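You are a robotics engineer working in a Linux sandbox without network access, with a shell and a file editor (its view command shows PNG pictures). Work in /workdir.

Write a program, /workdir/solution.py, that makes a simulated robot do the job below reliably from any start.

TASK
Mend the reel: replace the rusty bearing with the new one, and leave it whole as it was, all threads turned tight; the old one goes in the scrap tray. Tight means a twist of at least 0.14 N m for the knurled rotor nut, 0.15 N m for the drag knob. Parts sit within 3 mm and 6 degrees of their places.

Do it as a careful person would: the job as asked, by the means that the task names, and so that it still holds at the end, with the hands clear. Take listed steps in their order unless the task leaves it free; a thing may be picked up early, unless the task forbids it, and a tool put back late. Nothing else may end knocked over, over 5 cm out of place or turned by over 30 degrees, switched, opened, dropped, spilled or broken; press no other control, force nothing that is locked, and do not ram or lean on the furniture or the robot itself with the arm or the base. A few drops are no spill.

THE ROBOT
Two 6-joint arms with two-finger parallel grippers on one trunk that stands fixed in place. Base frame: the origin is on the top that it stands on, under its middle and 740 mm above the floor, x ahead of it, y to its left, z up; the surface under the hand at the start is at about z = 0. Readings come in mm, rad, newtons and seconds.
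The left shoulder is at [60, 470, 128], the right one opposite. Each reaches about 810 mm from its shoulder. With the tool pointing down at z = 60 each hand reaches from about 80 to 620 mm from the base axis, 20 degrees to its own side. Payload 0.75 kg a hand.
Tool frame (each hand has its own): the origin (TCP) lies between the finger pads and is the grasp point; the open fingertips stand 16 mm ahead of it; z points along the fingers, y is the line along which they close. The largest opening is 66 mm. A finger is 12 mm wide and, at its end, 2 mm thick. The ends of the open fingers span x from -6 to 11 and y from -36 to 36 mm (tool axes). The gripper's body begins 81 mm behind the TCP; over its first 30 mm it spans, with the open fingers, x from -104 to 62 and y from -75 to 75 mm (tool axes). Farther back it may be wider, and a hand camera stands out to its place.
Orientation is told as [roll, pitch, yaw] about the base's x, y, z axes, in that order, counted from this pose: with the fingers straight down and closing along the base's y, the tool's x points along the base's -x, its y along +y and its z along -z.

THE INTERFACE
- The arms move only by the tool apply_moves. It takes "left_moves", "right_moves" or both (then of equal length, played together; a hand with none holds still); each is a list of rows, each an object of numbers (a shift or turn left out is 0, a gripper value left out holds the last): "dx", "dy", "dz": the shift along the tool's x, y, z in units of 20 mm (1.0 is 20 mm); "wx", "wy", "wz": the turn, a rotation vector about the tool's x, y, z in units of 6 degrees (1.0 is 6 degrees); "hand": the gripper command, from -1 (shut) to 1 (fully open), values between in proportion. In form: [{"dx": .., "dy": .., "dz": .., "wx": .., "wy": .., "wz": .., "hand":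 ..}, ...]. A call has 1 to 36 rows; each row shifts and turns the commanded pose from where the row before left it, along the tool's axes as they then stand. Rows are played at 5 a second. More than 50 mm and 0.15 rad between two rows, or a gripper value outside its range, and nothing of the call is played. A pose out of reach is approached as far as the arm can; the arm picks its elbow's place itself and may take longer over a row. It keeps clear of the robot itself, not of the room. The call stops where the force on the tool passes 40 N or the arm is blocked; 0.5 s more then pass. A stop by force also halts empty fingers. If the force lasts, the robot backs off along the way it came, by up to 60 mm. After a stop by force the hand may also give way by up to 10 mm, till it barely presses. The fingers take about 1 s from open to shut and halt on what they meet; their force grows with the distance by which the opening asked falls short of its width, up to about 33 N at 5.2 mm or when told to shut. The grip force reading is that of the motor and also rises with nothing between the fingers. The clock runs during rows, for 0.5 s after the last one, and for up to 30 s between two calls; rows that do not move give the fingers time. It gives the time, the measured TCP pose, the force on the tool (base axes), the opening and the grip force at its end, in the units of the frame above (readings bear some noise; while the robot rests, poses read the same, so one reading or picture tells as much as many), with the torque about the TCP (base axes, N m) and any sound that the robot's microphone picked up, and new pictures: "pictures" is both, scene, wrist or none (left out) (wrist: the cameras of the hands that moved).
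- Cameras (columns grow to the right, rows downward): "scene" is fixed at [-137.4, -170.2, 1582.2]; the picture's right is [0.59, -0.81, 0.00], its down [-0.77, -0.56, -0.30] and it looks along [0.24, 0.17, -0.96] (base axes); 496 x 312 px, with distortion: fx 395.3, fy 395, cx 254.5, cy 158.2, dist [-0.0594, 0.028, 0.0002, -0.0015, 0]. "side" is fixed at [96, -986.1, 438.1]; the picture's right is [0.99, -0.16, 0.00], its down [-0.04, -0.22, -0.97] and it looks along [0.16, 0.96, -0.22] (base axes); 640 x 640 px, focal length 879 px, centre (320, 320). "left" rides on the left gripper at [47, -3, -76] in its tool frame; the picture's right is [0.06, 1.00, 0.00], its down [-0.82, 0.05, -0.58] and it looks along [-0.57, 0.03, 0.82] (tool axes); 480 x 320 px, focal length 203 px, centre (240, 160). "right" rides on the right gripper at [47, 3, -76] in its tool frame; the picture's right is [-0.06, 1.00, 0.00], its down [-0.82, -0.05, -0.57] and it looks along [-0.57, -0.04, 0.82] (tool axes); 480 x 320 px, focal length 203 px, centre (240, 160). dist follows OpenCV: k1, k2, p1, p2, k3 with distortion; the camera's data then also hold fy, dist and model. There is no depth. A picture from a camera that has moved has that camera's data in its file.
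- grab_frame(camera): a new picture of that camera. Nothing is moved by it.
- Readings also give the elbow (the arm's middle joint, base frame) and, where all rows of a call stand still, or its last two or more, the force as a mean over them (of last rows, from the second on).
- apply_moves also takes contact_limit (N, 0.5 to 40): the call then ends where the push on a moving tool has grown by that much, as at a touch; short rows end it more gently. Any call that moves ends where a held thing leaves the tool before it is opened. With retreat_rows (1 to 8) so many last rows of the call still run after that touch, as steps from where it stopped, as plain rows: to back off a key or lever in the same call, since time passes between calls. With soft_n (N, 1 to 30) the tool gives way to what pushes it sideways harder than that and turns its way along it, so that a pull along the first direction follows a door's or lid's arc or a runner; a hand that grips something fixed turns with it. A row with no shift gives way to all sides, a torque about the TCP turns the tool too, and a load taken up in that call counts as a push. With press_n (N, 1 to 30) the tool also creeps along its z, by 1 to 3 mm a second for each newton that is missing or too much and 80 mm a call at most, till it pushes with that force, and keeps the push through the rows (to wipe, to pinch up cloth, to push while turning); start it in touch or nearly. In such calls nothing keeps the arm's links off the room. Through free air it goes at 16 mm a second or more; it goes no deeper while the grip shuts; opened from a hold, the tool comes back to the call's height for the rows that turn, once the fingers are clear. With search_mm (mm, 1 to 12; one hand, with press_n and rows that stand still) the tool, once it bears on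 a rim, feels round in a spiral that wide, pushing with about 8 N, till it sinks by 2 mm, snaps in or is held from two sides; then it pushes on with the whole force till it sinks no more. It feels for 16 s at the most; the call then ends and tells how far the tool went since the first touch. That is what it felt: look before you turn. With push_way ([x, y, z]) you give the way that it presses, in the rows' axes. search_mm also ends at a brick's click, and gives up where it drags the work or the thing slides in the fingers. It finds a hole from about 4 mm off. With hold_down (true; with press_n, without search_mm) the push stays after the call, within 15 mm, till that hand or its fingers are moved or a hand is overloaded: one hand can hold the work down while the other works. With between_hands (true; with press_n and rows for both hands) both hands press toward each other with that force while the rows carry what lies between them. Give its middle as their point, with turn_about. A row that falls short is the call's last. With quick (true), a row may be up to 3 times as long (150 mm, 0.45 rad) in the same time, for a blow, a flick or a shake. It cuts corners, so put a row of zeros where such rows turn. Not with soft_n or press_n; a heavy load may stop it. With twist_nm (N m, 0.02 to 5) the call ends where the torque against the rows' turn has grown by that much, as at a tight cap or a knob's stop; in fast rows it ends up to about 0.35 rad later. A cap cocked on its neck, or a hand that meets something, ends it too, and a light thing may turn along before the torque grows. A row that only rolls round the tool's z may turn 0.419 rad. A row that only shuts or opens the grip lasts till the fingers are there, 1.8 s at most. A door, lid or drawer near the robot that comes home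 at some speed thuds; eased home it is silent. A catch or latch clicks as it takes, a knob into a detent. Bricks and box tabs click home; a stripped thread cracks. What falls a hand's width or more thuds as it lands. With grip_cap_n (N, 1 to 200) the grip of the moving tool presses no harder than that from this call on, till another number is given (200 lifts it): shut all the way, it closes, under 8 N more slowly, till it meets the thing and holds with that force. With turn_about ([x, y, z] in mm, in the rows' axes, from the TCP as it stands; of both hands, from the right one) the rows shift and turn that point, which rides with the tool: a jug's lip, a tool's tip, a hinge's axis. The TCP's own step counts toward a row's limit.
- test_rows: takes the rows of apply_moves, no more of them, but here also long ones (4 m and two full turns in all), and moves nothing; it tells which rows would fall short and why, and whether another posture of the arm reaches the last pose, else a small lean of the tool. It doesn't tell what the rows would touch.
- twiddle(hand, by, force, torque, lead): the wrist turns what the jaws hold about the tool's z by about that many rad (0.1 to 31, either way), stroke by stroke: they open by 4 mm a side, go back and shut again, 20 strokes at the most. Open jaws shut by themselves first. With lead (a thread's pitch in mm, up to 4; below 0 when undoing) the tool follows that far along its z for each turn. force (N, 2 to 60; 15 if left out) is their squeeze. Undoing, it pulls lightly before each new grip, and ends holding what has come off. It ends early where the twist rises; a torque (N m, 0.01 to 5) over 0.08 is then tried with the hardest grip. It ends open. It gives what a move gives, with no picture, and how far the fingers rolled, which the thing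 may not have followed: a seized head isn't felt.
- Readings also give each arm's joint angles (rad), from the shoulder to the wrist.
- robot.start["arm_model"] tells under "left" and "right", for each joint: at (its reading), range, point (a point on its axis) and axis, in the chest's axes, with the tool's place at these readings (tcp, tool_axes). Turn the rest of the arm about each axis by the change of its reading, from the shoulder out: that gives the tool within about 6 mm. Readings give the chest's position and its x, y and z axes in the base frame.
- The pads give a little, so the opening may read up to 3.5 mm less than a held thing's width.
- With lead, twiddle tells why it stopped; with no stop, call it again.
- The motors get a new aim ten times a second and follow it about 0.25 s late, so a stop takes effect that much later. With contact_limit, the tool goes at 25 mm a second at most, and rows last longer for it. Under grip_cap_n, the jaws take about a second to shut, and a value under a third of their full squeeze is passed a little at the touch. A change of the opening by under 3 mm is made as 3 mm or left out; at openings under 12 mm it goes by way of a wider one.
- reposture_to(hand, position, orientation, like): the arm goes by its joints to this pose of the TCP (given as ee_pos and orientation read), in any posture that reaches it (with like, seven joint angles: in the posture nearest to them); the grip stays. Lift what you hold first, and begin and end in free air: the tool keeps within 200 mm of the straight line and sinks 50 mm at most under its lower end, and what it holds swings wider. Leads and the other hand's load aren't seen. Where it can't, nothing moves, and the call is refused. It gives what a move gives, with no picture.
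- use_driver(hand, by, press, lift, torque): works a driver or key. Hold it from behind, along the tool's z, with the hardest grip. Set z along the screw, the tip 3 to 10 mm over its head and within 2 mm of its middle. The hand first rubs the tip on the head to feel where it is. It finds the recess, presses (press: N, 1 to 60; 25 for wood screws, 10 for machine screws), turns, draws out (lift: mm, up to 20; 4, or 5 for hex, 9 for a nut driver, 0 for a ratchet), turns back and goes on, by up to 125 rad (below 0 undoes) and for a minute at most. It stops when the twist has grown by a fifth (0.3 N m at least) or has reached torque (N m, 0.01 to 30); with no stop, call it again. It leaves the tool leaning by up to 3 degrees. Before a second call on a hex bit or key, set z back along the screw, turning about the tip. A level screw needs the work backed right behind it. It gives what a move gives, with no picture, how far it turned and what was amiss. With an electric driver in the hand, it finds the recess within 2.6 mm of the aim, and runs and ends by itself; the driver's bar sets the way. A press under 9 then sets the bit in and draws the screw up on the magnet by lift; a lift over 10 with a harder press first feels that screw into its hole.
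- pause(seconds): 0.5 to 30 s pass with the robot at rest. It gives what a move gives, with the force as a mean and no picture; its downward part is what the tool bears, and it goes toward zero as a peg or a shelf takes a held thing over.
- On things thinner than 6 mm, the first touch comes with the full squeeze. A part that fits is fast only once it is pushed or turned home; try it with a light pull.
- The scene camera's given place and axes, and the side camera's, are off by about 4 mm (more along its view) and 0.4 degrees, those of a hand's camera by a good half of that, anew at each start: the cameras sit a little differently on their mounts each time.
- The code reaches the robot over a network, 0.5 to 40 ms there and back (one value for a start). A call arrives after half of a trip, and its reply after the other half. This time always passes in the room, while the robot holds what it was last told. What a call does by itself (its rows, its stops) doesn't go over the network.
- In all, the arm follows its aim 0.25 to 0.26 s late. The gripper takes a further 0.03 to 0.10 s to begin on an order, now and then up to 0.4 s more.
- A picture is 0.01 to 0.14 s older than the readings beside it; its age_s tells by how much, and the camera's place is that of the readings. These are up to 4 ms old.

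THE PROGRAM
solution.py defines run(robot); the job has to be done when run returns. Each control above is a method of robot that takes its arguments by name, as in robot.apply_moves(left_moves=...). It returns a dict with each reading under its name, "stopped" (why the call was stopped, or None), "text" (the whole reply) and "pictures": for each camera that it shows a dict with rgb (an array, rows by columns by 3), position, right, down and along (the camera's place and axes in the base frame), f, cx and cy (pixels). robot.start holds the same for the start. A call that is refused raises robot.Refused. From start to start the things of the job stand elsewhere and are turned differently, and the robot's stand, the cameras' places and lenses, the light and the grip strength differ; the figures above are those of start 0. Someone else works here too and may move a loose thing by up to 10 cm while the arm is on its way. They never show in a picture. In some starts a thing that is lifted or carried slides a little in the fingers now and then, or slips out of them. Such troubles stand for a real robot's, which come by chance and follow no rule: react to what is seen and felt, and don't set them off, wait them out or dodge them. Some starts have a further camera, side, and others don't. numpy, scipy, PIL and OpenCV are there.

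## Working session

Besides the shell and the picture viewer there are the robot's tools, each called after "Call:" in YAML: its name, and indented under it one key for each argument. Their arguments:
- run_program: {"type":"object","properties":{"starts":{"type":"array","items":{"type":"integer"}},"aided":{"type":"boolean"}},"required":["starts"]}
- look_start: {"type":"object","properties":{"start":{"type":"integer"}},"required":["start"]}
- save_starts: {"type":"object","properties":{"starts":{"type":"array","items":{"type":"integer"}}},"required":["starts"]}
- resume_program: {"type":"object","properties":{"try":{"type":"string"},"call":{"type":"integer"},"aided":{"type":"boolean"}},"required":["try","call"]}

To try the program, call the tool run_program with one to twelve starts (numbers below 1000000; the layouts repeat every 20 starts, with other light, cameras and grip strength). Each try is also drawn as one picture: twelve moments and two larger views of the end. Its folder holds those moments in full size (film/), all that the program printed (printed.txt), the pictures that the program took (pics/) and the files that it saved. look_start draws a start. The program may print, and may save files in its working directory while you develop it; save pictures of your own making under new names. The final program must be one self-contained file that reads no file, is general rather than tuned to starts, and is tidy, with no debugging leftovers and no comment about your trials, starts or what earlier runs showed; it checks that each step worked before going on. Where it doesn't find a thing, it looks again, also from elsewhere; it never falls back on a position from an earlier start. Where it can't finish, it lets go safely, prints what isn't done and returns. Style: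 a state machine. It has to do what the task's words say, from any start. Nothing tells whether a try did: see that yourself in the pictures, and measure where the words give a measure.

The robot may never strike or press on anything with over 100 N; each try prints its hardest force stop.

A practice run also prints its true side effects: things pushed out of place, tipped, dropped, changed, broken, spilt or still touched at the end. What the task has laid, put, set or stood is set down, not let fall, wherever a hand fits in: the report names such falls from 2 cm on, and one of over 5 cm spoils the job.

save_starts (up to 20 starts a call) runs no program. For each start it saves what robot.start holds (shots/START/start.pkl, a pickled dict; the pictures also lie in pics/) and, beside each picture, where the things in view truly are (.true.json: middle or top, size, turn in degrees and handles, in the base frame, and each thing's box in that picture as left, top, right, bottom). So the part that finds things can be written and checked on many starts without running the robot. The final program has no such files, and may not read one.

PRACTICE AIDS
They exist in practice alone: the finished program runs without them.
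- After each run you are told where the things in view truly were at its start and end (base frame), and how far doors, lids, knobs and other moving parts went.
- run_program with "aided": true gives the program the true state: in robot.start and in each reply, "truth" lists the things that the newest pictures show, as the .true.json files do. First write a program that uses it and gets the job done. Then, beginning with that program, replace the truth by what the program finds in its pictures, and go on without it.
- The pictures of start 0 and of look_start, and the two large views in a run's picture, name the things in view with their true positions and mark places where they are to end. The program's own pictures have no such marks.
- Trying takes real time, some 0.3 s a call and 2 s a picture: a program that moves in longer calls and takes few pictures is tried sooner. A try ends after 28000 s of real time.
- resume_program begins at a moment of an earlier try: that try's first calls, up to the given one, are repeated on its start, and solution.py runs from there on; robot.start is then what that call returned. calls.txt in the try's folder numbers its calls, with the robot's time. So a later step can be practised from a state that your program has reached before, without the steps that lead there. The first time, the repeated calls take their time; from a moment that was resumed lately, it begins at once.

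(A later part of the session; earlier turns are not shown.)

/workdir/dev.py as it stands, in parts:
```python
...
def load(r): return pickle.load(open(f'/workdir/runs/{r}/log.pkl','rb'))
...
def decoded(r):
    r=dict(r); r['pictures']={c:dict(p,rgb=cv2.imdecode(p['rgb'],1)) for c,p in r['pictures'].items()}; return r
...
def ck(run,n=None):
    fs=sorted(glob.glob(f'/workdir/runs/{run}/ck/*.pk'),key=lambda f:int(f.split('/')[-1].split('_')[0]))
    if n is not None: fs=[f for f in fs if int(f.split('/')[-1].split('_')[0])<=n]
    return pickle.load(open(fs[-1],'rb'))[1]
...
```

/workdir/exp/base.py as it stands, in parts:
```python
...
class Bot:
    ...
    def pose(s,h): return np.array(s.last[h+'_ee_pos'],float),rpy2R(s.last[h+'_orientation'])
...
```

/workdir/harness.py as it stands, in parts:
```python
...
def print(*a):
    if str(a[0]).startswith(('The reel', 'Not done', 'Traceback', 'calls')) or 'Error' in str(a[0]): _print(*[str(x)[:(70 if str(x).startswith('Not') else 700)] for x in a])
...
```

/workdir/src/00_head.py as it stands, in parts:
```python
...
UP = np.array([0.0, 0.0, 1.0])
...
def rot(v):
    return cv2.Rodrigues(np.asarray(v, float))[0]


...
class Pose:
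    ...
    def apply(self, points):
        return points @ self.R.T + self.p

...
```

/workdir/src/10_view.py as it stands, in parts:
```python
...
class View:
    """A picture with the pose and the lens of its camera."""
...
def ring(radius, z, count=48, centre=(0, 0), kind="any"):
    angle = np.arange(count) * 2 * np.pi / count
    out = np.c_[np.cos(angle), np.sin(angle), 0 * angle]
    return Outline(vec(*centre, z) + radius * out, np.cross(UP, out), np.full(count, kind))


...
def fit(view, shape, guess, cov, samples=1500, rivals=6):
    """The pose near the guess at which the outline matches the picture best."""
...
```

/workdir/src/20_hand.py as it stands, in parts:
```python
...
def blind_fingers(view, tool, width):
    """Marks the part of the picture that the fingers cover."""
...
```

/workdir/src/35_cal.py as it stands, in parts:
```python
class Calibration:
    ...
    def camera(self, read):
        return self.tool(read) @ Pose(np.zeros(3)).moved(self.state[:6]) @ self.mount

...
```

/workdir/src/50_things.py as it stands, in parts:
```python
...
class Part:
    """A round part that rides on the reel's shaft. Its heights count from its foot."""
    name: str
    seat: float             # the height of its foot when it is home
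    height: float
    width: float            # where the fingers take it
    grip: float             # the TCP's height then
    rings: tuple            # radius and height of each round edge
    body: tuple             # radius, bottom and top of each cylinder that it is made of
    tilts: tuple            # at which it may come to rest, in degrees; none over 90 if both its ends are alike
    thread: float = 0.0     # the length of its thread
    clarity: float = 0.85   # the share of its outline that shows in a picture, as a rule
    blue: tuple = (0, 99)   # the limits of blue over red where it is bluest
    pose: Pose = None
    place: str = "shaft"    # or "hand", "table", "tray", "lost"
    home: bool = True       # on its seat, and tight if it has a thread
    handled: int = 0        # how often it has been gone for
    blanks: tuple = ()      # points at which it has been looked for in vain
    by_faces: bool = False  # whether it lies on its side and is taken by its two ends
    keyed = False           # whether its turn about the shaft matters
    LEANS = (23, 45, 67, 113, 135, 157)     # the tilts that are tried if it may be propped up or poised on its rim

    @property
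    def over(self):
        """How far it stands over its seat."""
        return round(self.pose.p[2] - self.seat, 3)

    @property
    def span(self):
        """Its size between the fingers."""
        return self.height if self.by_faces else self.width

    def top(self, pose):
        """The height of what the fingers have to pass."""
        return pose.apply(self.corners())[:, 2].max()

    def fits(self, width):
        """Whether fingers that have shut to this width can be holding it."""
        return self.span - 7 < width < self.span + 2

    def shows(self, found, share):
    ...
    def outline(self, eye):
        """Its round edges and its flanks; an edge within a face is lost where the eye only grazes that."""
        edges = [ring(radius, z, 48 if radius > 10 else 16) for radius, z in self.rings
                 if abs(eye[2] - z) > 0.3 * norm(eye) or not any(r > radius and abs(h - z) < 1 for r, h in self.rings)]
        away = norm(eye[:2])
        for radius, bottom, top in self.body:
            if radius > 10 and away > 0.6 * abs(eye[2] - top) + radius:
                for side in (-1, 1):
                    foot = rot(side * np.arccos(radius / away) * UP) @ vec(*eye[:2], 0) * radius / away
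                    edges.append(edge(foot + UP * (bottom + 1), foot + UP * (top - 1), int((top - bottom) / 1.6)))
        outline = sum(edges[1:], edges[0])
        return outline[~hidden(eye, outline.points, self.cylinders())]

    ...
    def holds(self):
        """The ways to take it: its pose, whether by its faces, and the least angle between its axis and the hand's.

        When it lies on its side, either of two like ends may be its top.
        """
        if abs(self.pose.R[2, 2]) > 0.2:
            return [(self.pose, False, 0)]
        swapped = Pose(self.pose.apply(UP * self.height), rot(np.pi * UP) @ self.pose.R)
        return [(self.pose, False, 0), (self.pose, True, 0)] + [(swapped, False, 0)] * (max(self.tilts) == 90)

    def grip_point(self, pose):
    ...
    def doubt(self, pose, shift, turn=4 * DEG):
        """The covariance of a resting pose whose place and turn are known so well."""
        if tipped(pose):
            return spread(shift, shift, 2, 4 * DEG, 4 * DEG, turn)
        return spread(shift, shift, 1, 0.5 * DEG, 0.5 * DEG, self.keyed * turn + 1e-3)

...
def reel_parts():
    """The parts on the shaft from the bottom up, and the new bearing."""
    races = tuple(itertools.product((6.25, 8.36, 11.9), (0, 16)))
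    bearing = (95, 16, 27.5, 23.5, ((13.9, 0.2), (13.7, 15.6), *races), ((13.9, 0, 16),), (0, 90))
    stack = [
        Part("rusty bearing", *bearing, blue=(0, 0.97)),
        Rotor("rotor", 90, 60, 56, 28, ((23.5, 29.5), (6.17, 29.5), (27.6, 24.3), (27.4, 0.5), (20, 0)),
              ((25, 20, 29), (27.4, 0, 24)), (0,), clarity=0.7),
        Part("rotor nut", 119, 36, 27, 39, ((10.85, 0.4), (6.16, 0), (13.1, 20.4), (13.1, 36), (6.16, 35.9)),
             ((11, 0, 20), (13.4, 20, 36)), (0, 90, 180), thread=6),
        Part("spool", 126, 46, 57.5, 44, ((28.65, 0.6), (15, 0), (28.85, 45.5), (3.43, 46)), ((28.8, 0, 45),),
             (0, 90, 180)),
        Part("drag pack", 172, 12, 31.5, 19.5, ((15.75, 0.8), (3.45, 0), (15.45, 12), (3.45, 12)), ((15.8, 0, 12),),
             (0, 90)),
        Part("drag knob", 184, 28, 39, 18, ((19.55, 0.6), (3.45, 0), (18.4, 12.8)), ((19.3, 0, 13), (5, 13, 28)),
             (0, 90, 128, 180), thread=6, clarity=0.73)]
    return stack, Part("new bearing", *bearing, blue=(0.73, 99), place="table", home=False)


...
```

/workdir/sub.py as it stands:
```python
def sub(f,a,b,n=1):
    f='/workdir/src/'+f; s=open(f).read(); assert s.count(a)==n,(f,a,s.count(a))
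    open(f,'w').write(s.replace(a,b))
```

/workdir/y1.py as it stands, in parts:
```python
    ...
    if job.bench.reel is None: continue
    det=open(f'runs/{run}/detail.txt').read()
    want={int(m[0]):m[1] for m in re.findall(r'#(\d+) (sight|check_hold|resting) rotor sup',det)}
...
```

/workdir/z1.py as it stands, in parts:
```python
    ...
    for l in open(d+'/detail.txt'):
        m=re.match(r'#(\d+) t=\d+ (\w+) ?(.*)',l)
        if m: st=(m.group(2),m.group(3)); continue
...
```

```bash
cd /workdir; cat src/60_bench.py; cat harness.py; cat dev.py; cat build.py
```

```text
# ---------------------------------------------------------------- what stands where, and how to keep clear of it

def hand_points(width):
    """Points on a hand's surface, in the tool frame."""
    fingers = [(x, side * (width / 2 + y), 16 - h) for side in (-1, 1) for h in (0, 8, 18, 30, 45, 60, 78)
               for x in np.linspace(-1.5 - 0.365 * h, min(8.2 + 0.2 * h, 18), 3) for y in (0, 2.5 + min(0.44 * h, 27))]
    boxes = (((-34, 16), (-75, 75), 78), ((16, 62), (-13, 13), 62), ((-104, -34), (-25, 25), 88))
    body = [points for x, y, h in boxes for points in (grid(x, y, 13, -h), border(x, y, 20, -h - 35))]
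    return np.vstack([fingers, *body])


def clearance(arm, stations, points, solids, stretch=0.0):
    """The arm's least distance from the solids at each station; far below zero where it does not reach."""
    limbs, reached = arm.limbs(stations, stretch)
    position, axes = station_poses(stations)
    gaps = np.where(reached, 100.0, -1000.0)
    for solid in solids:
        gaps = np.minimum(gaps, solid.distance(limbs).min(1) - 32)
    for solid in solids + [Solid(upright(*arm.linkage.shoulder[:2]), radius=108, top=180)]:
        near = reached & (solid.distance(position) < 200)
        surface = points @ axes[near].transpose(0, 2, 1) + position[near, None]
        gaps[near] = np.minimum(gaps[near], solid.distance(surface).min(1))
    return gaps


def along(stations, step):
    """Evenly spaced stations on the straight lines from the first given one through the others."""
    legs = [np.linspace(a, b, int(max(norm((b - a)[:3]) / step, abs(b - a)[3:].max() * 275 / step)) + 2)[1:]
            for a, b in zip(stations, stations[1:])]
    return np.vstack(legs)


def ways(arm, start, goal):
    """Ways from one station to another: the plain ones from low to high, and then detours drawn by lot."""
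    shoulder, random = arm.linkage.shoulder[:2], np.random.default_rng(0)
    if norm((goal - start)[:2]) < 20 or min(start[2], goal[2]) > 100:
        yield [goal]
    for scatter, z, radius in itertools.product((0, 1, 1, 1, 2, 2, 2), (100, 130, 170, 210, 240, 270, 300, 330),
                                                (None, 330, 230)):
        up, over = (arm.within_reach(at_height(end, max(z, end[2])) + scatter * random.normal(0, (25, 25, 0, 0.4, 0)))
                    for end in (start, goal))
        across = np.linspace(up, over, 7 if radius else 2)
        if radius:
            radii = np.interp(range(7), (0, 3, 6), (norm(up[:2] - shoulder), radius, norm(over[:2] - shoulder)))
            across[:, :2] = shoulder + (radii * toward(np.linspace(arm.bearing(up), arm.bearing(over), 7))).T
        yield [*across, goal]


def route(arm, goal, points, solids, margin):
    """The first way to the goal that keeps the margin, or as much of it as its two ends keep."""
    start = arm.station
    ends = np.clip(clearance(arm, np.array([start, goal]), points, solids, 11) - 1, -5, margin)
    best, most = None, -np.inf
    for way in ways(arm, start, goal):
        way = np.vstack([arm.within_reach(along([start] + way, 30))[:-1], goal])
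        stations = along([start, *way], 11)
        wanted = np.minimum(*(np.minimum(end + 0.25 * apart(stations, at), margin)
                              for end, at in zip(ends, (start, goal))))
        gaps = clearance(arm, stations, points, solids, 11)
        spare = (gaps - wanted)[apart(stations, start) > 8].min(initial=0)
        if spare > most + 0.5 or spare >= 0:
            best, most = way, spare
        if spare >= 0:
            break
    if most < 4 - margin:
        raise Trouble(f"the {arm.side} arm has no clear way")
    return best


class Bench:
    """Where the things of the job are known to be."""

    OPEN = 16       # the fingers open this much wider than a part
    HOVER = 65      # they come down to it from this height over its grip

    def __init__(self):
        self.stack, self.new = reel_parts()
        self.old = self.stack[0]
        self.whole = [self.new] + self.stack[1:]
        self.parts = self.stack + [self.new]
        self.reel = self.tray = self.leaflet = None
        self.shunned = []   # the places on which nothing is to be set down

    def home(self, part, over=0.0):
        return self.reel @ upright(0, 0, part.seat + over)

    def tray_floor(self):
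        return self.tray @ upright(0, 0, TRAY_FLOOR)

    def place_reel(self, pose):
        self.reel = pose
        for part in self.stack:
            part.pose = self.home(part)

    def put(self, part, place, pose=None):
        """Notes where a part has got to."""
        self.stack = [other for other in self.stack if other is not part] + [part] * (place == "shaft")
        part.place, part.pose, part.home = place, pose or part.pose, False
        part.by_faces &= place == "hand"

    def next_part(self):
        """The part that is to go onto the shaft now, if any is."""
        return self.whole[len(self.stack)] if self.old.place == "tray" and self.stack != self.whole else None

    def undone(self):
        return (["the rusty bearing is not in the tray"] * (self.old.place != "tray")
                + [f"the {part.name} is not at its place" + " and tight" * (part.thread > 0)
                   for part in self.whole if not part.home])

    def solids(self, without=None):
        solids = robot_solids()
        for pose, shape in ((self.reel, stand_solids), (self.tray, tray_solids), (self.leaflet, leaflet_solids)):
            solids += shape(pose) if pose else []
        for part in self.parts:
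            if part.pose and part is not without and part.place not in ("hand", "lost"):
                solids.append(part.solid(part.pose))
        return solids

    def in_tray(self, point):
        return bool(self.tray) and (abs(self.tray.local(point)[:2]) < (57, 47)).all()

    def ground(self, point):
        """The point of the table, the plate or the tray's floor that lies under this one."""
        on_plate = stand_solids(self.reel)[0].distance(point * [1, 1, 0]) < 0
        return vec(*point[:2], PLATE_TOP if on_plate else TRAY_FLOOR if self.in_tray(point) else 0)

    def fit_lying(self, part, view, point):
        """A first fit of a part that rests near this point; it may lean only where there is something to lean on."""
        ground = self.ground(point)
        propped = any(solid.distance(ground) < part.width for solid in self.solids())
        return part.fit_resting(view, ground, 0.2 * part.width, propped)

    def way_out(self, part):
        """The way for fingertips that draw a part by its top to where there is more room."""
        start, solids = part.middle(part.pose), self.solids(without=part)
        ways = [np.linspace(start, start + vec(*60 * toward(way), 0), 7) for way in np.arange(0, 360, 15) * DEG]
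        way = min(ways, key=lambda way: sum(np.exp(-solid.distance(way) / 20).sum() for solid in solids))
        return way + UP * (part.top(part.pose) - start[2])

    def mask(self, view):
        """Blinds a view to the tall things and to the parts whose places are known."""
        for solid in self.solids():
            if solid.top > 10 and not self.in_tray(solid.pose.p) or solid.radius > 10:
                view.cover(solid.corners())

    def mask_shaft(self, view, bottom):
        """Blinds a view to the sleeve and the shaft from this height up."""
        for radius, top in ((6, SLEEVE_TOP), (3, SHAFT_TOP)):
            if bottom < top:
                view.cover(self.reel.apply(np.vstack([ring(radius, z, 12).points for z in (bottom, top)])))

    def reel_outline(self, eye):
        """What shows of the reel with the parts where they are now."""
        cylinders = [cylinder for part in self.parts if part.pose and part.place != "lost"
                     for cylinder in part.cylinders(self.reel.local(part.pose.p))]
        return reel_outline(eye, any(part.name == "spool" for part in self.stack), cylinders)

    def vantages(self, arm, point, heights):
        """Clear stations from which the hand's camera has the point in sight, and the camera's place at each."""
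        yaws = arm.bearing(point) + np.arange(-150, 151, 50) * DEG
        stations = arm.within_reach(np.array([(*point[:2] - back * z * toward(yaw), z, yaw, 0)
                                              for z, back, yaw in itertools.product(heights, (0, 0.5), yaws)]))
        position, axes = station_poses(stations)
        eyes, solids = position + axes @ arm.calibration.mount.p, self.solids()
        x, y, z = np.einsum("nij,ni->jn", axes, point - eyes)
        rays = np.linspace(eyes, point, 40)[:-2]
        good = ((-x > 0.08 * z) & (-x < 1.5 * z) & (abs(y) < 0.2 * z)
                & (clearance(arm, stations, hand_points(66), solids) > 14)
                & np.all([solid.distance(rays) > 0 for solid in solids], (0, 1)))
        return stations[good], eyes[good]

    def grasps(self, arm, part, pose, lean=0.0, yaws=None):
        """Stations at which the fingers would stand round the part, and the clearance of the way down to each."""
        if yaws is None:
            step = 180 if part.keyed or tipped(pose) else 15
            yaws = heading(pose) + (np.arange(0, 360, step) + 90 * part.by_faces) * DEG
        way = arm.bearing(pose.p)
        stations = np.array([grasp_station(part, pose, way + wrap(yaw - way), lean) for yaw in yaws])
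        column = np.vstack([raised(stations, by) for by in (0, 20, 40, self.HOVER)])
        gaps = clearance(arm, column, hand_points(opening(part)), self.solids(without=part))
        return stations, gaps.reshape(4, -1).min(0)

    def best_grasp(self, arm, part, pose, lean, yaws=None):
        """The roomiest grasp, turned as little from the hand's present yaw as may be."""
        stations, gaps = self.grasps(arm, part, pose, lean, yaws)
        return stations[np.argmax(np.minimum(gaps, 14) - 1.5 * abs(stations[:, 3] - arm.station[3]))]

    def free_spot(self, part, takers, cost, margins):
        """The cheapest place on the table with room for the part and for the hands that are to hold it there.

        takers tells the arm, lean and yaws of each of these for a place.
        """
        spots = grid((-10, 450), (-400, 600), 16)
        avoided = self.shunned + [Solid(self.tray, (-55, 55), (-45, 45))]
        avoided += [patch(other.pose.p, 70) for other in self.parts
                    if other is not part and other.place == "table" and (other is self.new or other.pose.R[2, 2] < 0.9)]
        room = np.min([solid.distance(spots) for solid in self.solids(without=part) + avoided], 0)
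        room -= part.solid(upright(0, 0)).radius
        for arm, lean, _ in takers(self.reel.p):
            out = norm((spots - arm.linkage.shoulder)[:, :2])
            room[(out < 180) | (out > 580 + 200 * abs(lean))] = -1
        order = np.argsort(cost(spots))
        for margin in margins:
            for spot in spots[order][room[order] > margin]:
                pose = Pose(spot, self.reel.R)
                if all(self.grasps(arm, part, pose, *how)[1].max() > min(margin, 16) for arm, *how in takers(spot)):
                    return pose
        raise Trouble(f"there is no room on the table for the {part.name}")


def patch(point, radius):
    return Solid(upright(*point[:2]), radius=radius)


def opening(part):
    return min(part.span + Bench.OPEN, 66)


def grasp_station(part, pose, yaw, lean=0.0):
    """Threaded parts are taken on the wrist's axis, the others nearer the middle of the fingertips."""
    pad = vec(3 if lean or tipped(pose) else 0 if part.thread else 1.2, 0, PAD)
    return np.r_[part.grip_point(pose) - tool_pose(np.zeros(3), yaw, lean).apply(pad), yaw, lean]


# ================================================================ development harness
import pickle as _pk, sys as _sys, types as _types, os as _os, time as _time, glob as _glob, traceback as _tb, functools as _ft
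np.set_printoptions(precision=1, suppress=True, linewidth=200)
_RESUME = None; _UNTIL = None; _HOOK = None; _J = [None]
_mod = _types.ModuleType('sol'); _sys.modules['sol'] = _mod
for _n, _c in list(globals().items()):
    if isinstance(_c, type) and _c.__module__ == Pose.__module__ and _c is not Pose: _c.__module__ = 'sol'; setattr(_mod, _n, _c)
Pose.__module__ = 'sol'; _mod.Pose = Pose
class _Log:
    def __init__(s, r, n=0):
        s.r = r; s.start = r.start; s.Refused = r.Refused; s.n = n; s.f = open('log.pk', 'wb'); s.truth = {}; s.put('start', {}, r.start)
    def __reduce__(s): return (int, ())
    def put(s, name, k, r):
        if r.get('pictures'):
            for t in r.get('truth', []): s.truth[t['name']] = dict(t, n=s.n)
        if 'left_ee_pos' in r: s.last = r
        r = dict(r); r['pictures'] = {c: dict(p, rgb=cv2.imencode('.png', p['rgb'])[1]) for c, p in r.get('pictures', {}).items()}
        _pk.dump((s.n, name, k, r), s.f); s.f.flush()
    def __getattr__(s, name):
        def f(**k):
            r = getattr(s.r, name)(**k); s.n += 1; s.put(name, k, r)
            extra = [l for l in r['text'].split('\n') if 'out of reach' in l or not l.startswith(('left', 'right', 'chest', 't:', 'taken', 'truth', 'stop'))]
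            if r.get('stopped') or extra: _say('  #%d STOP' % s.n, (r.get('stopped') or '')[:90], str(extra)[:200] if extra else '')
            return r
        return f
_det = open('detail.txt', 'w')
def _say(*a): _det.write(" ".join(map(str, a)) + "\n"); _det.flush()
def _note(*w):
    self = _J[0]; a = self.arm; s = a.station if a else np.zeros(5)
    _say('  #%d' % self.robot.n, *w, '| st', s[:3] - [*self.bench.reel.p[:2], 0] if a else '', s[3:] / DEG, *(('F', np.array(a.value('ft_force')), 'Tz', a.value('ft_torque')[2], 'w', a.width, a.value('finger_force')) if a else ()))
def _fitnote(name, f, v, shape, guess):
    self = _J[0]; L = self.robot; a = self.arm; d = f.pose.minus(guess)
    held = ('held', (a.tool.inverse() @ f.pose).p, round(station_of(f.pose.inverse() @ a.tool, 0)[4] / DEG, 1)) if name.startswith('check') else ('at', f.pose.p, 'tilt %.0f' % (np.arccos(np.clip(f.pose.R[2, 2], -1, 1)) / DEG)) if 'reel' not in name else ()
    _say('  #%d %s sup %.2f n %d' % (L.n, name, f.support, f.count), d[:3], d[3:] / DEG, *held)
    if not hasattr(v, 'im'): v.im = cv2.resize(np.uint8(v.rgb[..., ::-1]), None, fx=2, fy=2, interpolation=cv2.INTER_CUBIC); v.k = 0
    u = v.project(f.pose.apply(shape(f.pose.local(v.pose.p)).points))
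    for p in u[v.sees(u)]: cv2.circle(v.im, tuple(int(x) for x in np.round(((p + .5) * 2 - .5) * 16)), 16, (0, 255, 255) if 'reel' in name else (255, 0, 255), -1, cv2.LINE_AA, 4)
    v.k += 1; cv2.putText(v.im, '%d %s %.2f' % (L.n, name, f.support), (6, 26 * v.k), 0, .8, (0, 255, 255), 2); _os.makedirs('o', exist_ok=True); cv2.imwrite('o/%04d.jpg' % L.n, v.im)
_fit = fit
def fit(view, shape, guess, cov, *a):
    f = _fit(view, shape, guess, cov, *a); who = _sys._getframe(1).f_code.co_name
    if who not in ('fit_resting', 'look'):
        _fitnote(who + ' ' + (shape.__self__.name if shape.__name__ == 'outline' else shape.__name__[:4]), f, view, shape, guess)
    return f
_resting = Part.fit_resting
def _fr2(part, view, point, shift, propped):
    f = _resting(part, view, point, shift, propped); _fitnote('resting ' + part.name, f, view, part.outline, Pose(point, f.pose.R)); return f
Part.fit_resting = _fr2
def _state(fn):
    @_ft.wraps(fn)
    def g(self):
        L = self.robot; _os.makedirs('ck', exist_ok=True)
        for a in self.arms: a.readings = {k: v for k, v in a.readings.items() if k != 'pictures'}
        name = fn.__name__; part = self.part.name if self.part else ''
        if not self.chart: _pk.dump((name, self), open('ck/%d_%s.pk' % (L.n, name), 'wb'))
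        if name != 'choose': _say('#%d t=%.0f %s %s' % (L.n, L.last['t'], name, part))
        if _UNTIL and _UNTIL(self, name): return None
        try: return fn(self)
        except Exception as e: _note('TROUBLE', e); raise
    return g
for _n, _c in list(vars(Job).items()):
    if callable(_c) and _c.__code__.co_argcount == 1 and _n not in ('run', 'look_anew'): setattr(Job, _n, _state(_c))
def _after(cls, name, show):
    fn = getattr(cls, name)
    @_ft.wraps(fn)
    def g(*a, **k):
        r = fn(*a, **k); show(r, *a, **k); return r
    setattr(cls, name, g)
_after(Arm, 'creep', lambda r, a, *_, **k: _note('creep', r, *(('foot', _J[0].foot() - _J[0].bench.reel.p) if _J[0].held else ())))
_after(Worker, 'turn_thread', lambda r, j, *_, **k: _note('turn', r, j.part.over))
_after(Worker, 'plan_grasp', lambda r, j: _say('  grasp', r[0].side, r[1][:3], r[1][3:] / DEG, 'gap %.1f' % r[2]))
_after(Worker, 'scan', lambda r, j, *n: _say('  scan', {k: v and (v.p[:2], round(heading(v) / DEG)) for k, v in r[0].items()}))
_after(Part, 'evidence', lambda r, p, v, f: r > 1.5 and _say('  evidence %.1f' % r, p.middle(f.pose), 'far %.0f' % norm(v.pose.p - f.pose.p)))
_after(Bench, 'free_spot', lambda r, *_: _say('  spot', r.p))
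_print = print
def print(*a):
    if str(a[0]).startswith(('The reel', 'Not done', 'Traceback', 'calls')) or 'Error' in str(a[0]): _print(*[str(x)[:(70 if str(x).startswith('Not') else 700)] for x in a])
def run(robot):
    try:
        if _RESUME:
            folder, n, *which = _RESUME; L = _Log(robot, n)
            name, job = _pk.load(open(sorted(_glob.glob('/workdir/runs/%s/ck/%d_%s.pk' % (folder, n, which[0] if which else '*')), key=_os.path.getmtime)[0], 'rb'))
            job.robot = L; _J[0] = job
            for a in job.arms: a.robot = L
            if _HOOK: return _HOOK(job)
            Job.survey = getattr(Job, name); job.run()
        else:
            L = _Log(robot); _J[0] = job = Job(L); job.run()
    except Exception:
        _say(_tb.format_exc()); print(_tb.format_exc()[-700:])
    print('calls', L.n, 't', L.last['t'])
import glob,pickle,sys,time
for f in sorted(glob.glob('/workdir/src/*.py')): exec(compile(open(f).read(),f,'exec'))
from mont import mont
np.set_printoptions(precision=2,suppress=True,linewidth=200)
def load(r): return pickle.load(open(f'/workdir/runs/{r}/log.pkl','rb'))
def rpy2R(o): return Rotation.from_euler('xyz',o).as_matrix()@TOOL_DOWN
def frames(run,h='left'):
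    out=[]
    for i,(n,k,r,c) in enumerate(load(run)):
        if 'left_ee_pos' in r: last=r
        if h in r['pictures']: out.append((i,View(r['pictures'][h]),Pose(np.array(last[h+'_ee_pos'],float),rpy2R(last[h+'_orientation'])),last,r))
    return out
def draw(v,sets,scale=2,crop=None,text=''):
    im=cv2.resize(np.uint8(v.rgb[...,::-1]),None,fx=scale,fy=scale,interpolation=cv2.INTER_CUBIC)
    for P,col in zip(sets,((0,255,255),(255,0,255),(255,255,0),(0,255,0))):
        for u in P:
            if abs(u).max()<2000: cv2.circle(im,tuple(int(x) for x in np.round(((u+.5)*scale-.5)*16)),14,col,-1,cv2.LINE_AA,4)
    if crop: im=im[crop[1]*scale:crop[3]*scale,crop[0]*scale:crop[2]*scale].copy()
    cv2.putText(im,text,(4,16),0,.5,(0,255,255),1); return im
def shown(v,shape,pose):
    u=v.project(pose.apply(shape(pose.local(v.pose.p)).points)); return u[v.sees(u)]
def gn(f,z,width,n=2,eps=1e-4):
    """f(z)->(pixel residuals, prior residuals)"""
    for _ in range(n):
        r,p=f(z); r0=np.r_[r,p]; Jm=np.stack([(np.concatenate(f(z+eps*e))-r0)/eps for e in np.eye(len(z))],1); d=np.zeros(len(z))
        for k in range(6):
            w=np.r_[1/(1+((r0+Jm@d)[:len(r)]/width)**2),np.ones(len(p))]
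            H=Jm.T*w@Jm; d=-np.linalg.solve(H,Jm.T@(w*r0))
        z=z+d
    return z,f(z)[0],H
def calls(run):
    out=[]
    with open(f'/workdir/runs/{run}/log.pk','rb') as f:
        while True:
            try: out.append(pickle.load(f))
            except Exception: return out
def decoded(r):
    r=dict(r); r['pictures']={c:dict(p,rgb=cv2.imdecode(p['rgb'],1)) for c,p in r['pictures'].items()}; return r
import types as _types
_mod=_types.ModuleType('sol'); sys.modules['sol']=_mod
for _n,_c in list(globals().items()):
    if isinstance(_c,type): setattr(_mod,_n,_c)
def ck(run,n=None):
    fs=sorted(glob.glob(f'/workdir/runs/{run}/ck/*.pk'),key=lambda f:int(f.split('/')[-1].split('_')[0]))
    if n is not None: fs=[f for f in fs if int(f.split('/')[-1].split('_')[0])<=n]
    return pickle.load(open(fs[-1],'rb'))[1]
TN={'reel rotor':'rotor','loaded spool':'spool','knurled rotor nut':'rotor nut'}
def truth(r,job):
    """true foot poses of parts, in the base frame"""
    out={}
    for t in r.get('truth',[]):
        n=TN.get(t['name'],t['name']); P=[p for p in job.bench.parts if p.name==n]
        if not P: continue
        c=np.array(t['centre'])-[0,0,P[0].height/2]; a=np.radians(t['yaw'])
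        if n=='rotor': c=c-16*vec(np.cos(a),np.sin(a),0)
        out[n]=(upright(*c,a+np.pi/2),t['tilt'])
    return out
def views(run,job=None):
    job=job or ck(run)
    for n,name,k,r in calls(run):
        if name!='apply_moves': continue
        for a in job.arms:
            if a.side in r['pictures']:
                r=decoded(r); a.readings=r; v=View(r['pictures'][a.side]); v.pose=a.calibration.camera(a.read); blind_fingers(v,a.tool,a.width)
                yield n,a,v,r
import glob,sys
s=''.join(open(f).read() for f in sorted(glob.glob('/workdir/src/*.py')))
for a in sys.argv[1:]: s+=open(a).read() if a.endswith('.py') else '\n'+a+'\n'
open('/workdir/solution.py','w').write(s); compile(s,'solution.py','exec'); print(len(s.split('\n')),'lines')
```

```bash
cd /workdir; cat mo.py; cat sh.sh; ./sh.sh 041_start103 640 720 | cut -c1-190 | head -90; python mo.py 041_start103 659 662 681 693
```

```text
import sys,cv2,numpy as np
fs=[]
for a in sys.argv[1:]:
    if '_' in a: run=a
    else: fs.append(f'runs/{run}/o/{int(a):04d}.jpg')
ims=[cv2.resize(cv2.imread(f),(600,400),interpolation=cv2.INTER_AREA) for f in fs]
k=3 if len(ims)>4 else 2
while len(ims)%k: ims.append(0*ims[0])
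cv2.imwrite('v/a.jpg',np.vstack([np.hstack(ims[i:i+k]) for i in range(0,len(ims),k)]))
#!/bin/bash
awk -v a=$2 -v b=$3 '{if(match($0,/#[0-9]+/)){n=substr($0,RSTART+1,RLENGTH-1)+0}} n>=a&&n<=b' runs/$1/detail.txt | grep -v "${4:-resting\|align\|evidence}" | cut -c1-150
  #640 turn False 0.01 | st [ -1.2   1.2 159.2] [-13.4   1. ] F [-0.5 -2.2 -0.5] Tz 0.06 w 26.7 24.8
  #641 turn False 0.006 | st [ -1.4   1.4 159.2] [-14.8   0.8] F [-0.2 -2.3 -0.6] Tz 0.06 w 26.5 24.8
  #642 turn False 0.004 | st [ -1.5   1.4 159.2] [-15.4   0.9] F [ 1.2 -3.6  0.7] Tz 0.09 w 26.5 24.2
  #643 turn False 0.002 | st [ -1.5   1.4 159.2] [-16.2   1. ] F [ 1.4 -4.7  0.7] Tz 0.16 w 26.5 24.0
  #644 turn False -0.0 | st [ -1.3   1.4 159.3] [-17.    1.2] F [ 1.1 -4.8  0.1] Tz 0.14 w 26.4 24.3
  #645 turn False -0.0 | st [ -1.3   1.4 159.3] [-18.1   1.2] F [-0.2 -3.4 -1. ] Tz 0.08 w 26.4 23.6
  #646 turn False -0.0 | st [ -1.3   1.4 159.4] [-19.2   1.1] F [ 0.  -2.8 -1.1] Tz 0.17 w 26.4 23.9
  #647 turn False -0.0 | st [ -1.3   1.4 159.4] [-20.1   1.2] F [-0.6 -2.9 -0.1] Tz 0.21 w 26.4 22.9
  #648 turn False -0.0 | st [ -1.3   1.4 159.5] [-21.    1.2] F [ 1.3 -2.9 -0.6] Tz 0.13 w 26.4 23.4
  #649 turn False -0.0 | st [ -1.3   1.4 159.6] [-22.1   1.3] F [-0.5 -1.8 -0.2] Tz 0.14 w 26.4 23.6
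  #650 turn False -0.0 | st [ -1.3   1.5 159.6] [-23.    1.3] F [-0.2 -2.6 -0.9] Tz 0.18 w 26.4 23.2
  #651 turn False -0.0 | st [ -1.4   1.5 159.7] [-23.8   1.2] F [ 0.6 -4.7 -0.3] Tz 0.21 w 26.4 23.4
  #652 turn False -0.0 | st [ -1.4   1.5 159.7] [-24.7   1.3] F [ 0.5 -4.4  0.1] Tz 0.25 w 26.4 23.8
  #653 turn False -0.0 | st [ -1.4   1.5 159.7] [-25.4   1.3] F [-0.3 -4.7  0.1] Tz 0.28 w 26.4 23.5
  #654 turn False -0.0 | st [ -1.5   1.6 159.7] [-27.    1.3] F [-0.1 -1.8 -0.1] Tz 0.27 w 26.4 23.5
  #655 turn False -0.0 | st [ -1.5   1.6 159.7] [-27.8   1.4] F [ 0.  -3.8 -0.1] Tz 0.31 w 26.4 23.9
#655 t=877 let_go rotor nut
  #659 sight rotor nut sup 0.77 n 61 [-0.1  0.7  3.1] [-0.3 -0.4 -0. ] at [191.8 104.2 122.1] tilt 1
#659 t=882 pick_up spool
  grasp left [208.5 219.   32.7] [ -7.9 -40. ] gap 8.6
  #662 sight spool sup 0.75 n 89 [-3.3  0.4 -5.6] [ 2.2 -5.6 -1.4] at [163.2 225.3  22.1] tilt 88
  #664 sight spool sup 0.76 n 93 [ 0.4 -0.3  0.4] [-0.5 -0.6  0.2] at [163.6 225.   22.6] tilt 87
  #676 creep False | st [ 13.4 114.9  30.8] [ -8.9 -40.1] F [ 1.2 -0.6  2.4] Tz -0.04 w 66.0 0.1
  #679 check_hold spool sup 0.89 n 78 [ 2.7 -0.6  1.6] [0.  2.8 0.4] held [26.  -0.2 30.5] 49.4
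#679 t=906 deliver spool
#679 t=906 put_down spool
  spot [116.9 250.8   0. ]
  #681 check_hold spool sup 0.93 n 81 [ 0.1 -0.  -0. ] [-0.3 -0.2 -0.2] held [25.9 -0.2 30.6] 49.1
  #689 creep True foot [-73.9 144.6   3.4] | st [-74.  145.3  43.5] [-15.4  40.6] F [-4.7  2.3 16.9] Tz 0.2 w 55.4 33.0
  #693 sight spool sup 0.71 n 95 [-2.2  4.5  0.9] [-0.1  0.3  0. ] at [115.8 252.6   0.9] tilt 0
#693 t=926 pick_up spool
  grasp left [116.9 251.9  44.9] [-37.6   0. ] gap 17.7
  #696 sight spool sup 0.87 n 69 [-0.4  1.  -0.3] [-0.2  0.  -0. ] at [115.4 253.6   0.7] tilt 0
  #698 sight spool sup 0.81 n 64 [ 0.  -0.1 -0.1] [ 0.   0.2 -0. ] at [115.4 253.5   0.5] tilt 1
  #705 creep False | st [-75.4 149.3  45. ] [-37.3   0. ] F [-0.3 -0.4  3.5] Tz 0.04 w 66.0 0.1
  #708 check_hold spool sup 0.79 n 52 [ 0.1 -0.3  0.1] [-0.2  0.1 -0. ] held [ 0.8 -0.2 44.4] 0.1
#708 t=944 deliver spool
#708 t=944 slide_on spool
  #710 check_hold spool sup 0.77 n 51 [-0.1  0.  -0. ] [-0.   0.2  0. ] held [ 0.9 -0.1 44.4] 0.3
```

View /workdir/v/a.jpg

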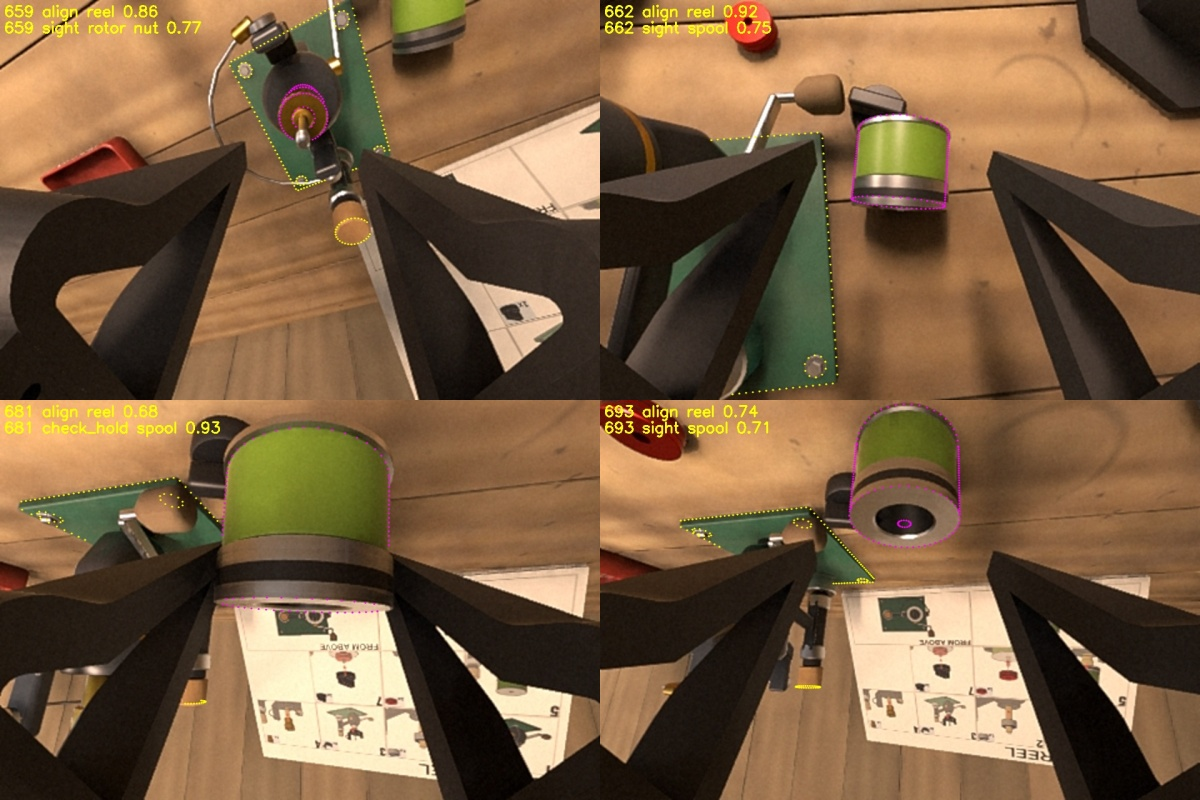

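```bash
cd /workdir; cp -r src old/src_041b; python - <<'E'
from sub import sub
sub('50_things.py','''    thread: float = 0.0     # the length of its thread
''','''    stripes: tuple = ()     # the heights at which the colour of its flank changes
    thread: float = 0.0     # the length of its thread
''')
sub('50_things.py','''            if radius > 10 and away > 0.6 * abs(eye[2] - top) + radius:
''','''            if radius > 10 and away > 0.6 * abs(eye[2] - top) + radius:
                edges += [ring(radius, z, 32) for z in self.stripes]
''')
sub('50_things.py','''             (0, 90, 180)),
        Part("drag pack"''','''             (0, 90, 180), stripes=(5, 10.2, 17)),
        Part("drag pack"''')
sub('50_things.py','''        swapped = Pose(self.pose.apply(UP * self.height), rot(np.pi * UP) @ self.pose.R)
        return [(self.pose, False, 0), (self.pose, True, 0)] + [(swapped, False, 0)] * (max(self.tilts) == 90)
''','''        return [(self.pose, False, 0), (self.pose, True, 0)] + [(self.swapped(self.pose), False, 0)] * self.two_way
''')
sub('50_things.py','''    def top(self, pose):
        """The height of what the fingers have to pass."""''','''    @property
    def two_way(self):
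        """Whether its two ends are alike."""
        return max(self.tilts) == 90

    def swapped(self, pose):
        """The pose with its two ends exchanged."""
        return Pose(pose.apply(UP * self.height), pose.R * [1, -1, -1])

    def top(self, pose):
        """The height of what the fingers have to pass."""''')
E
cat > z13.py <<'E'
from dev import *
import re,os
def todo(run):
    out=[]; st=None
    for l in open(f'runs/{run}/detail.txt'):
        m=re.match(r'#(\d+) t=\d+ (\w+)',l)
        if m: st=m.group(2)
        m=re.match(r'  #(\d+) sight (spool|rotor nut|drag knob) sup (\S+) .* at \[(.*)\] tilt (\d+)',l)
        if m and st=='pick_up': out.append((int(m.group(1)),m.group(2),float(m.group(3)),np.array(m.group(4).split(),float),int(m.group(5))))
    return out
stack,new=reel_parts(); P={p.name:p for p in stack}
for run in sys.argv[1:]:
    run=run.split('/')[-1]
    T={n:x for n,*x in todo(run)}
    if not T: continue
    with open(f'runs/{run}/log.pk','rb') as f:
        while True:
            try: n,name,k,r=pickle.load(f)
            except Exception: break
            if n not in T: continue
            job=ck(run,n-1); nm,sup,at,tilt=T[n]; part=P[nm]
            if job.part.name!=nm and not any(p.name==nm for p in job.bench.parts): continue
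            old=[p for p in job.bench.parts if p.name==nm][0]
            a=[a for a in job.arms if a.side in r['pictures']][0]; r=decoded(r); a.readings=r; v=View(r['pictures'][a.side]); v.pose=a.calibration.camera(a.read); blind_fingers(v,a.tool,a.width)
            g=Pose(at,old.pose.R); res=[]
            for gg in (g,part.swapped(g)):
                ff=fit(v,part.outline,gg,part.doubt(gg,2)+a.calibration.doubt(a.read,gg)); res.append(ff)
            print(run,n,nm,'tilt',tilt,'was %.2f'%sup,'sup %.2f %.2f'%(res[0].support,res[1].support),'merit %.0f %.0f'%(res[0].merit,res[1].merit),'  D %.0f'%(res[0].merit-res[1].merit),flush=True)
E
python z13.py runs/041_start103 runs/040_start88 runs/041_start96 runs/041_start97 runs/041_start98 | head -70
```

```text
041_start103 545 rotor nut tilt 0 was 0.86 sup 0.90 0.58 merit 36 11   D 25
041_start103 547 rotor nut tilt 0 was 0.83 sup 0.82 0.57 merit 36 11   D 25
041_start103 662 spool tilt 88 was 0.75 sup 0.64 0.85 merit 26 50   D -23
041_start103 664 spool tilt 87 was 0.76 sup 0.62 0.85 merit 24 50   D -26
041_start103 696 spool tilt 0 was 0.87 sup 0.82 0.85 merit 27 35   D -7
041_start103 698 spool tilt 1 was 0.81 sup 0.81 0.78 merit 26 33   D -7
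041_start103 877 spool tilt 0 was 0.83 sup 0.81 0.85 merit 24 35   D -11
041_start103 879 spool tilt 0 was 0.89 sup 0.89 0.86 merit 34 41   D -7
041_start103 1046 spool tilt 1 was 0.81 sup 0.81 0.86 merit 27 36   D -8
041_start103 1048 spool tilt 0 was 0.84 sup 0.84 0.82 merit 30 40   D -10
041_start103 1216 spool tilt 0 was 0.87 sup 0.86 0.82 merit 28 39   D -11
041_start103 1218 spool tilt 0 was 0.80 sup 0.79 0.84 merit 27 37   D -10
041_start103 1391 spool tilt 0 was 0.88 sup 0.86 0.85 merit 27 42   D -15
041_start103 1393 spool tilt 0 was 0.81 sup 0.80 0.88 merit 28 41   D -13
041_start103 1521 spool tilt 0 was 0.85 sup 0.86 0.82 merit 27 35   D -8
041_start103 1523 spool tilt 0 was 0.78 sup 0.78 0.75 merit 25 31   D -6
041_start103 1696 spool tilt 0 was 0.87 sup 0.87 0.84 merit 28 39   D -10
041_start103 1698 spool tilt 0 was 0.78 sup 0.77 0.78 merit 25 34   D -9
041_start103 1862 spool tilt 1 was 0.80 sup 0.77 0.74 merit 25 35   D -10
041_start103 1864 spool tilt 0 was 0.82 sup 0.82 0.82 merit 29 37   D -8
041_start103 2038 spool tilt 0 was 0.86 sup 0.87 0.87 merit 27 40   D -12
041_start103 2040 spool tilt 0 was 0.81 sup 0.82 0.86 merit 28 40   D -12
041_start103 2207 spool tilt 0 was 0.82 sup 0.83 0.82 merit 26 35   D -9
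041_start103 2209 spool tilt 0 was 0.80 sup 0.80 0.87 merit 28 39   D -12
041_start103 2379 spool tilt 0 was 0.85 sup 0.86 0.86 merit 26 37   D -11
041_start103 2381 spool tilt 0 was 0.84 sup 0.84 0.84 merit 29 37   D -8
041_start103 2552 spool tilt 1 was 0.79 sup 0.79 0.79 merit 27 37   D -10
041_start103 2554 spool tilt 0 was 0.81 sup 0.82 0.81 merit 29 35   D -7
041_start103 2723 spool tilt 0 was 0.81 sup 0.79 0.83 merit 24 37   D -13
041_start103 2725 spool tilt 0 was 0.83 sup 0.82 0.79 merit 27 35   D -8
041_start103 2893 spool tilt 0 was 0.83 sup 0.83 0.88 merit 25 40   D -15
041_start103 2895 spool tilt 0 was 0.80 sup 0.80 0.84 merit 27 35   D -7
041_start103 3061 spool tilt 0 was 0.82 sup 0.83 0.80 merit 24 36   D -11
041_start103 3063 spool tilt 0 was 0.81 sup 0.81 0.84 merit 27 39   D -12
040_start88 671 spool tilt 49 was 0.90 sup 0.92 0.56 merit 38 14   D 23
040_start88 673 spool tilt 49 was 0.93 sup 0.92 0.57 merit 37 15   D 22
040_start88 702 spool tilt 1 was 0.96 sup 0.95 0.52 merit 37 9   D 28
040_start88 704 spool tilt 2 was 0.94 sup 0.96 0.59 merit 37 15   D 23
040_start88 792 drag knob tilt 0 was 0.81 sup 0.80 0.55 merit 22 3   D 19
040_start88 794 drag knob tilt 1 was 0.83 sup 0.83 0.41 merit 17 -2   D 19
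041_start96 538 rotor nut tilt 0 was 0.88 sup 0.88 0.55 merit 35 6   D 29
041_start96 540 rotor nut tilt 0 was 0.76 sup 0.75 0.53 merit 32 5   D 26
041_start96 652 spool tilt 1 was 0.94 sup 0.92 0.56 merit 35 11   D 24
041_start96 654 spool tilt 1 was 0.94 sup 0.91 0.54 merit 33 10   D 23
041_start96 741 drag knob tilt 0 was 0.73 sup 0.73 0.57 merit 16 4   D 12
041_start96 743 drag knob tilt 1 was 0.73 sup 0.70 0.45 merit 16 -3   D 19
041_start97 547 rotor nut tilt 0 was 0.79 sup 0.77 0.55 merit 29 8   D 21
041_start97 549 rotor nut tilt 0 was 0.82 sup 0.80 0.63 merit 32 12   D 20
041_start97 659 spool tilt 1 was 0.90 sup 0.85 0.49 merit 27 4   D 23
041_start97 661 spool tilt 1 was 0.86 sup 0.86 0.54 merit 28 9   D 19
041_start97 754 drag knob tilt 0 was 0.70 sup 0.71 0.58 merit 16 5   D 11
041_start97 756 drag knob tilt 0 was 0.62 sup 0.62 0.50 merit 14 -0   D 14
041_start98 500 rotor nut tilt 0 was 0.82 sup 0.83 0.52 merit 30 3   D 27
041_start98 502 rotor nut tilt 1 was 0.83 sup 0.80 0.54 merit 31 5   D 26
041_start98 596 spool tilt 1 was 0.95 sup 0.93 0.50 merit 34 7   D 28
041_start98 598 spool tilt 1 was 0.90 sup 0.88 0.53 merit 34 11   D 23
041_start98 699 drag knob tilt 0 was 0.70 sup 0.73 0.59 merit 17 5   D 13
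041_start98 701 drag knob tilt 0 was 0.72 sup 0.71 0.53 merit 14 -3   D 17
```

```bash
cd /workdir; ls runs | sed 's/_.*//' | uniq -c | tail -20; du -sh runs; (timeout 560 python z13.py $(ls -d runs/034_* runs/03[6-9]_* runs/041_* | grep -v start103) > z13.out 2>&1); wc -l z13.out; awk '$NF<11' z13.out
```

```text
      6 019
      6 020
      4 021
     12 022
     12 023
     12 024
     12 025
      1 026
     12 027
     12 028
      1 029
      4 030
     12 031
      4 032
      4 033
     12 034
     12 035
      2 039
      1 040
     12 041
61G	runs
150 z13.out
```

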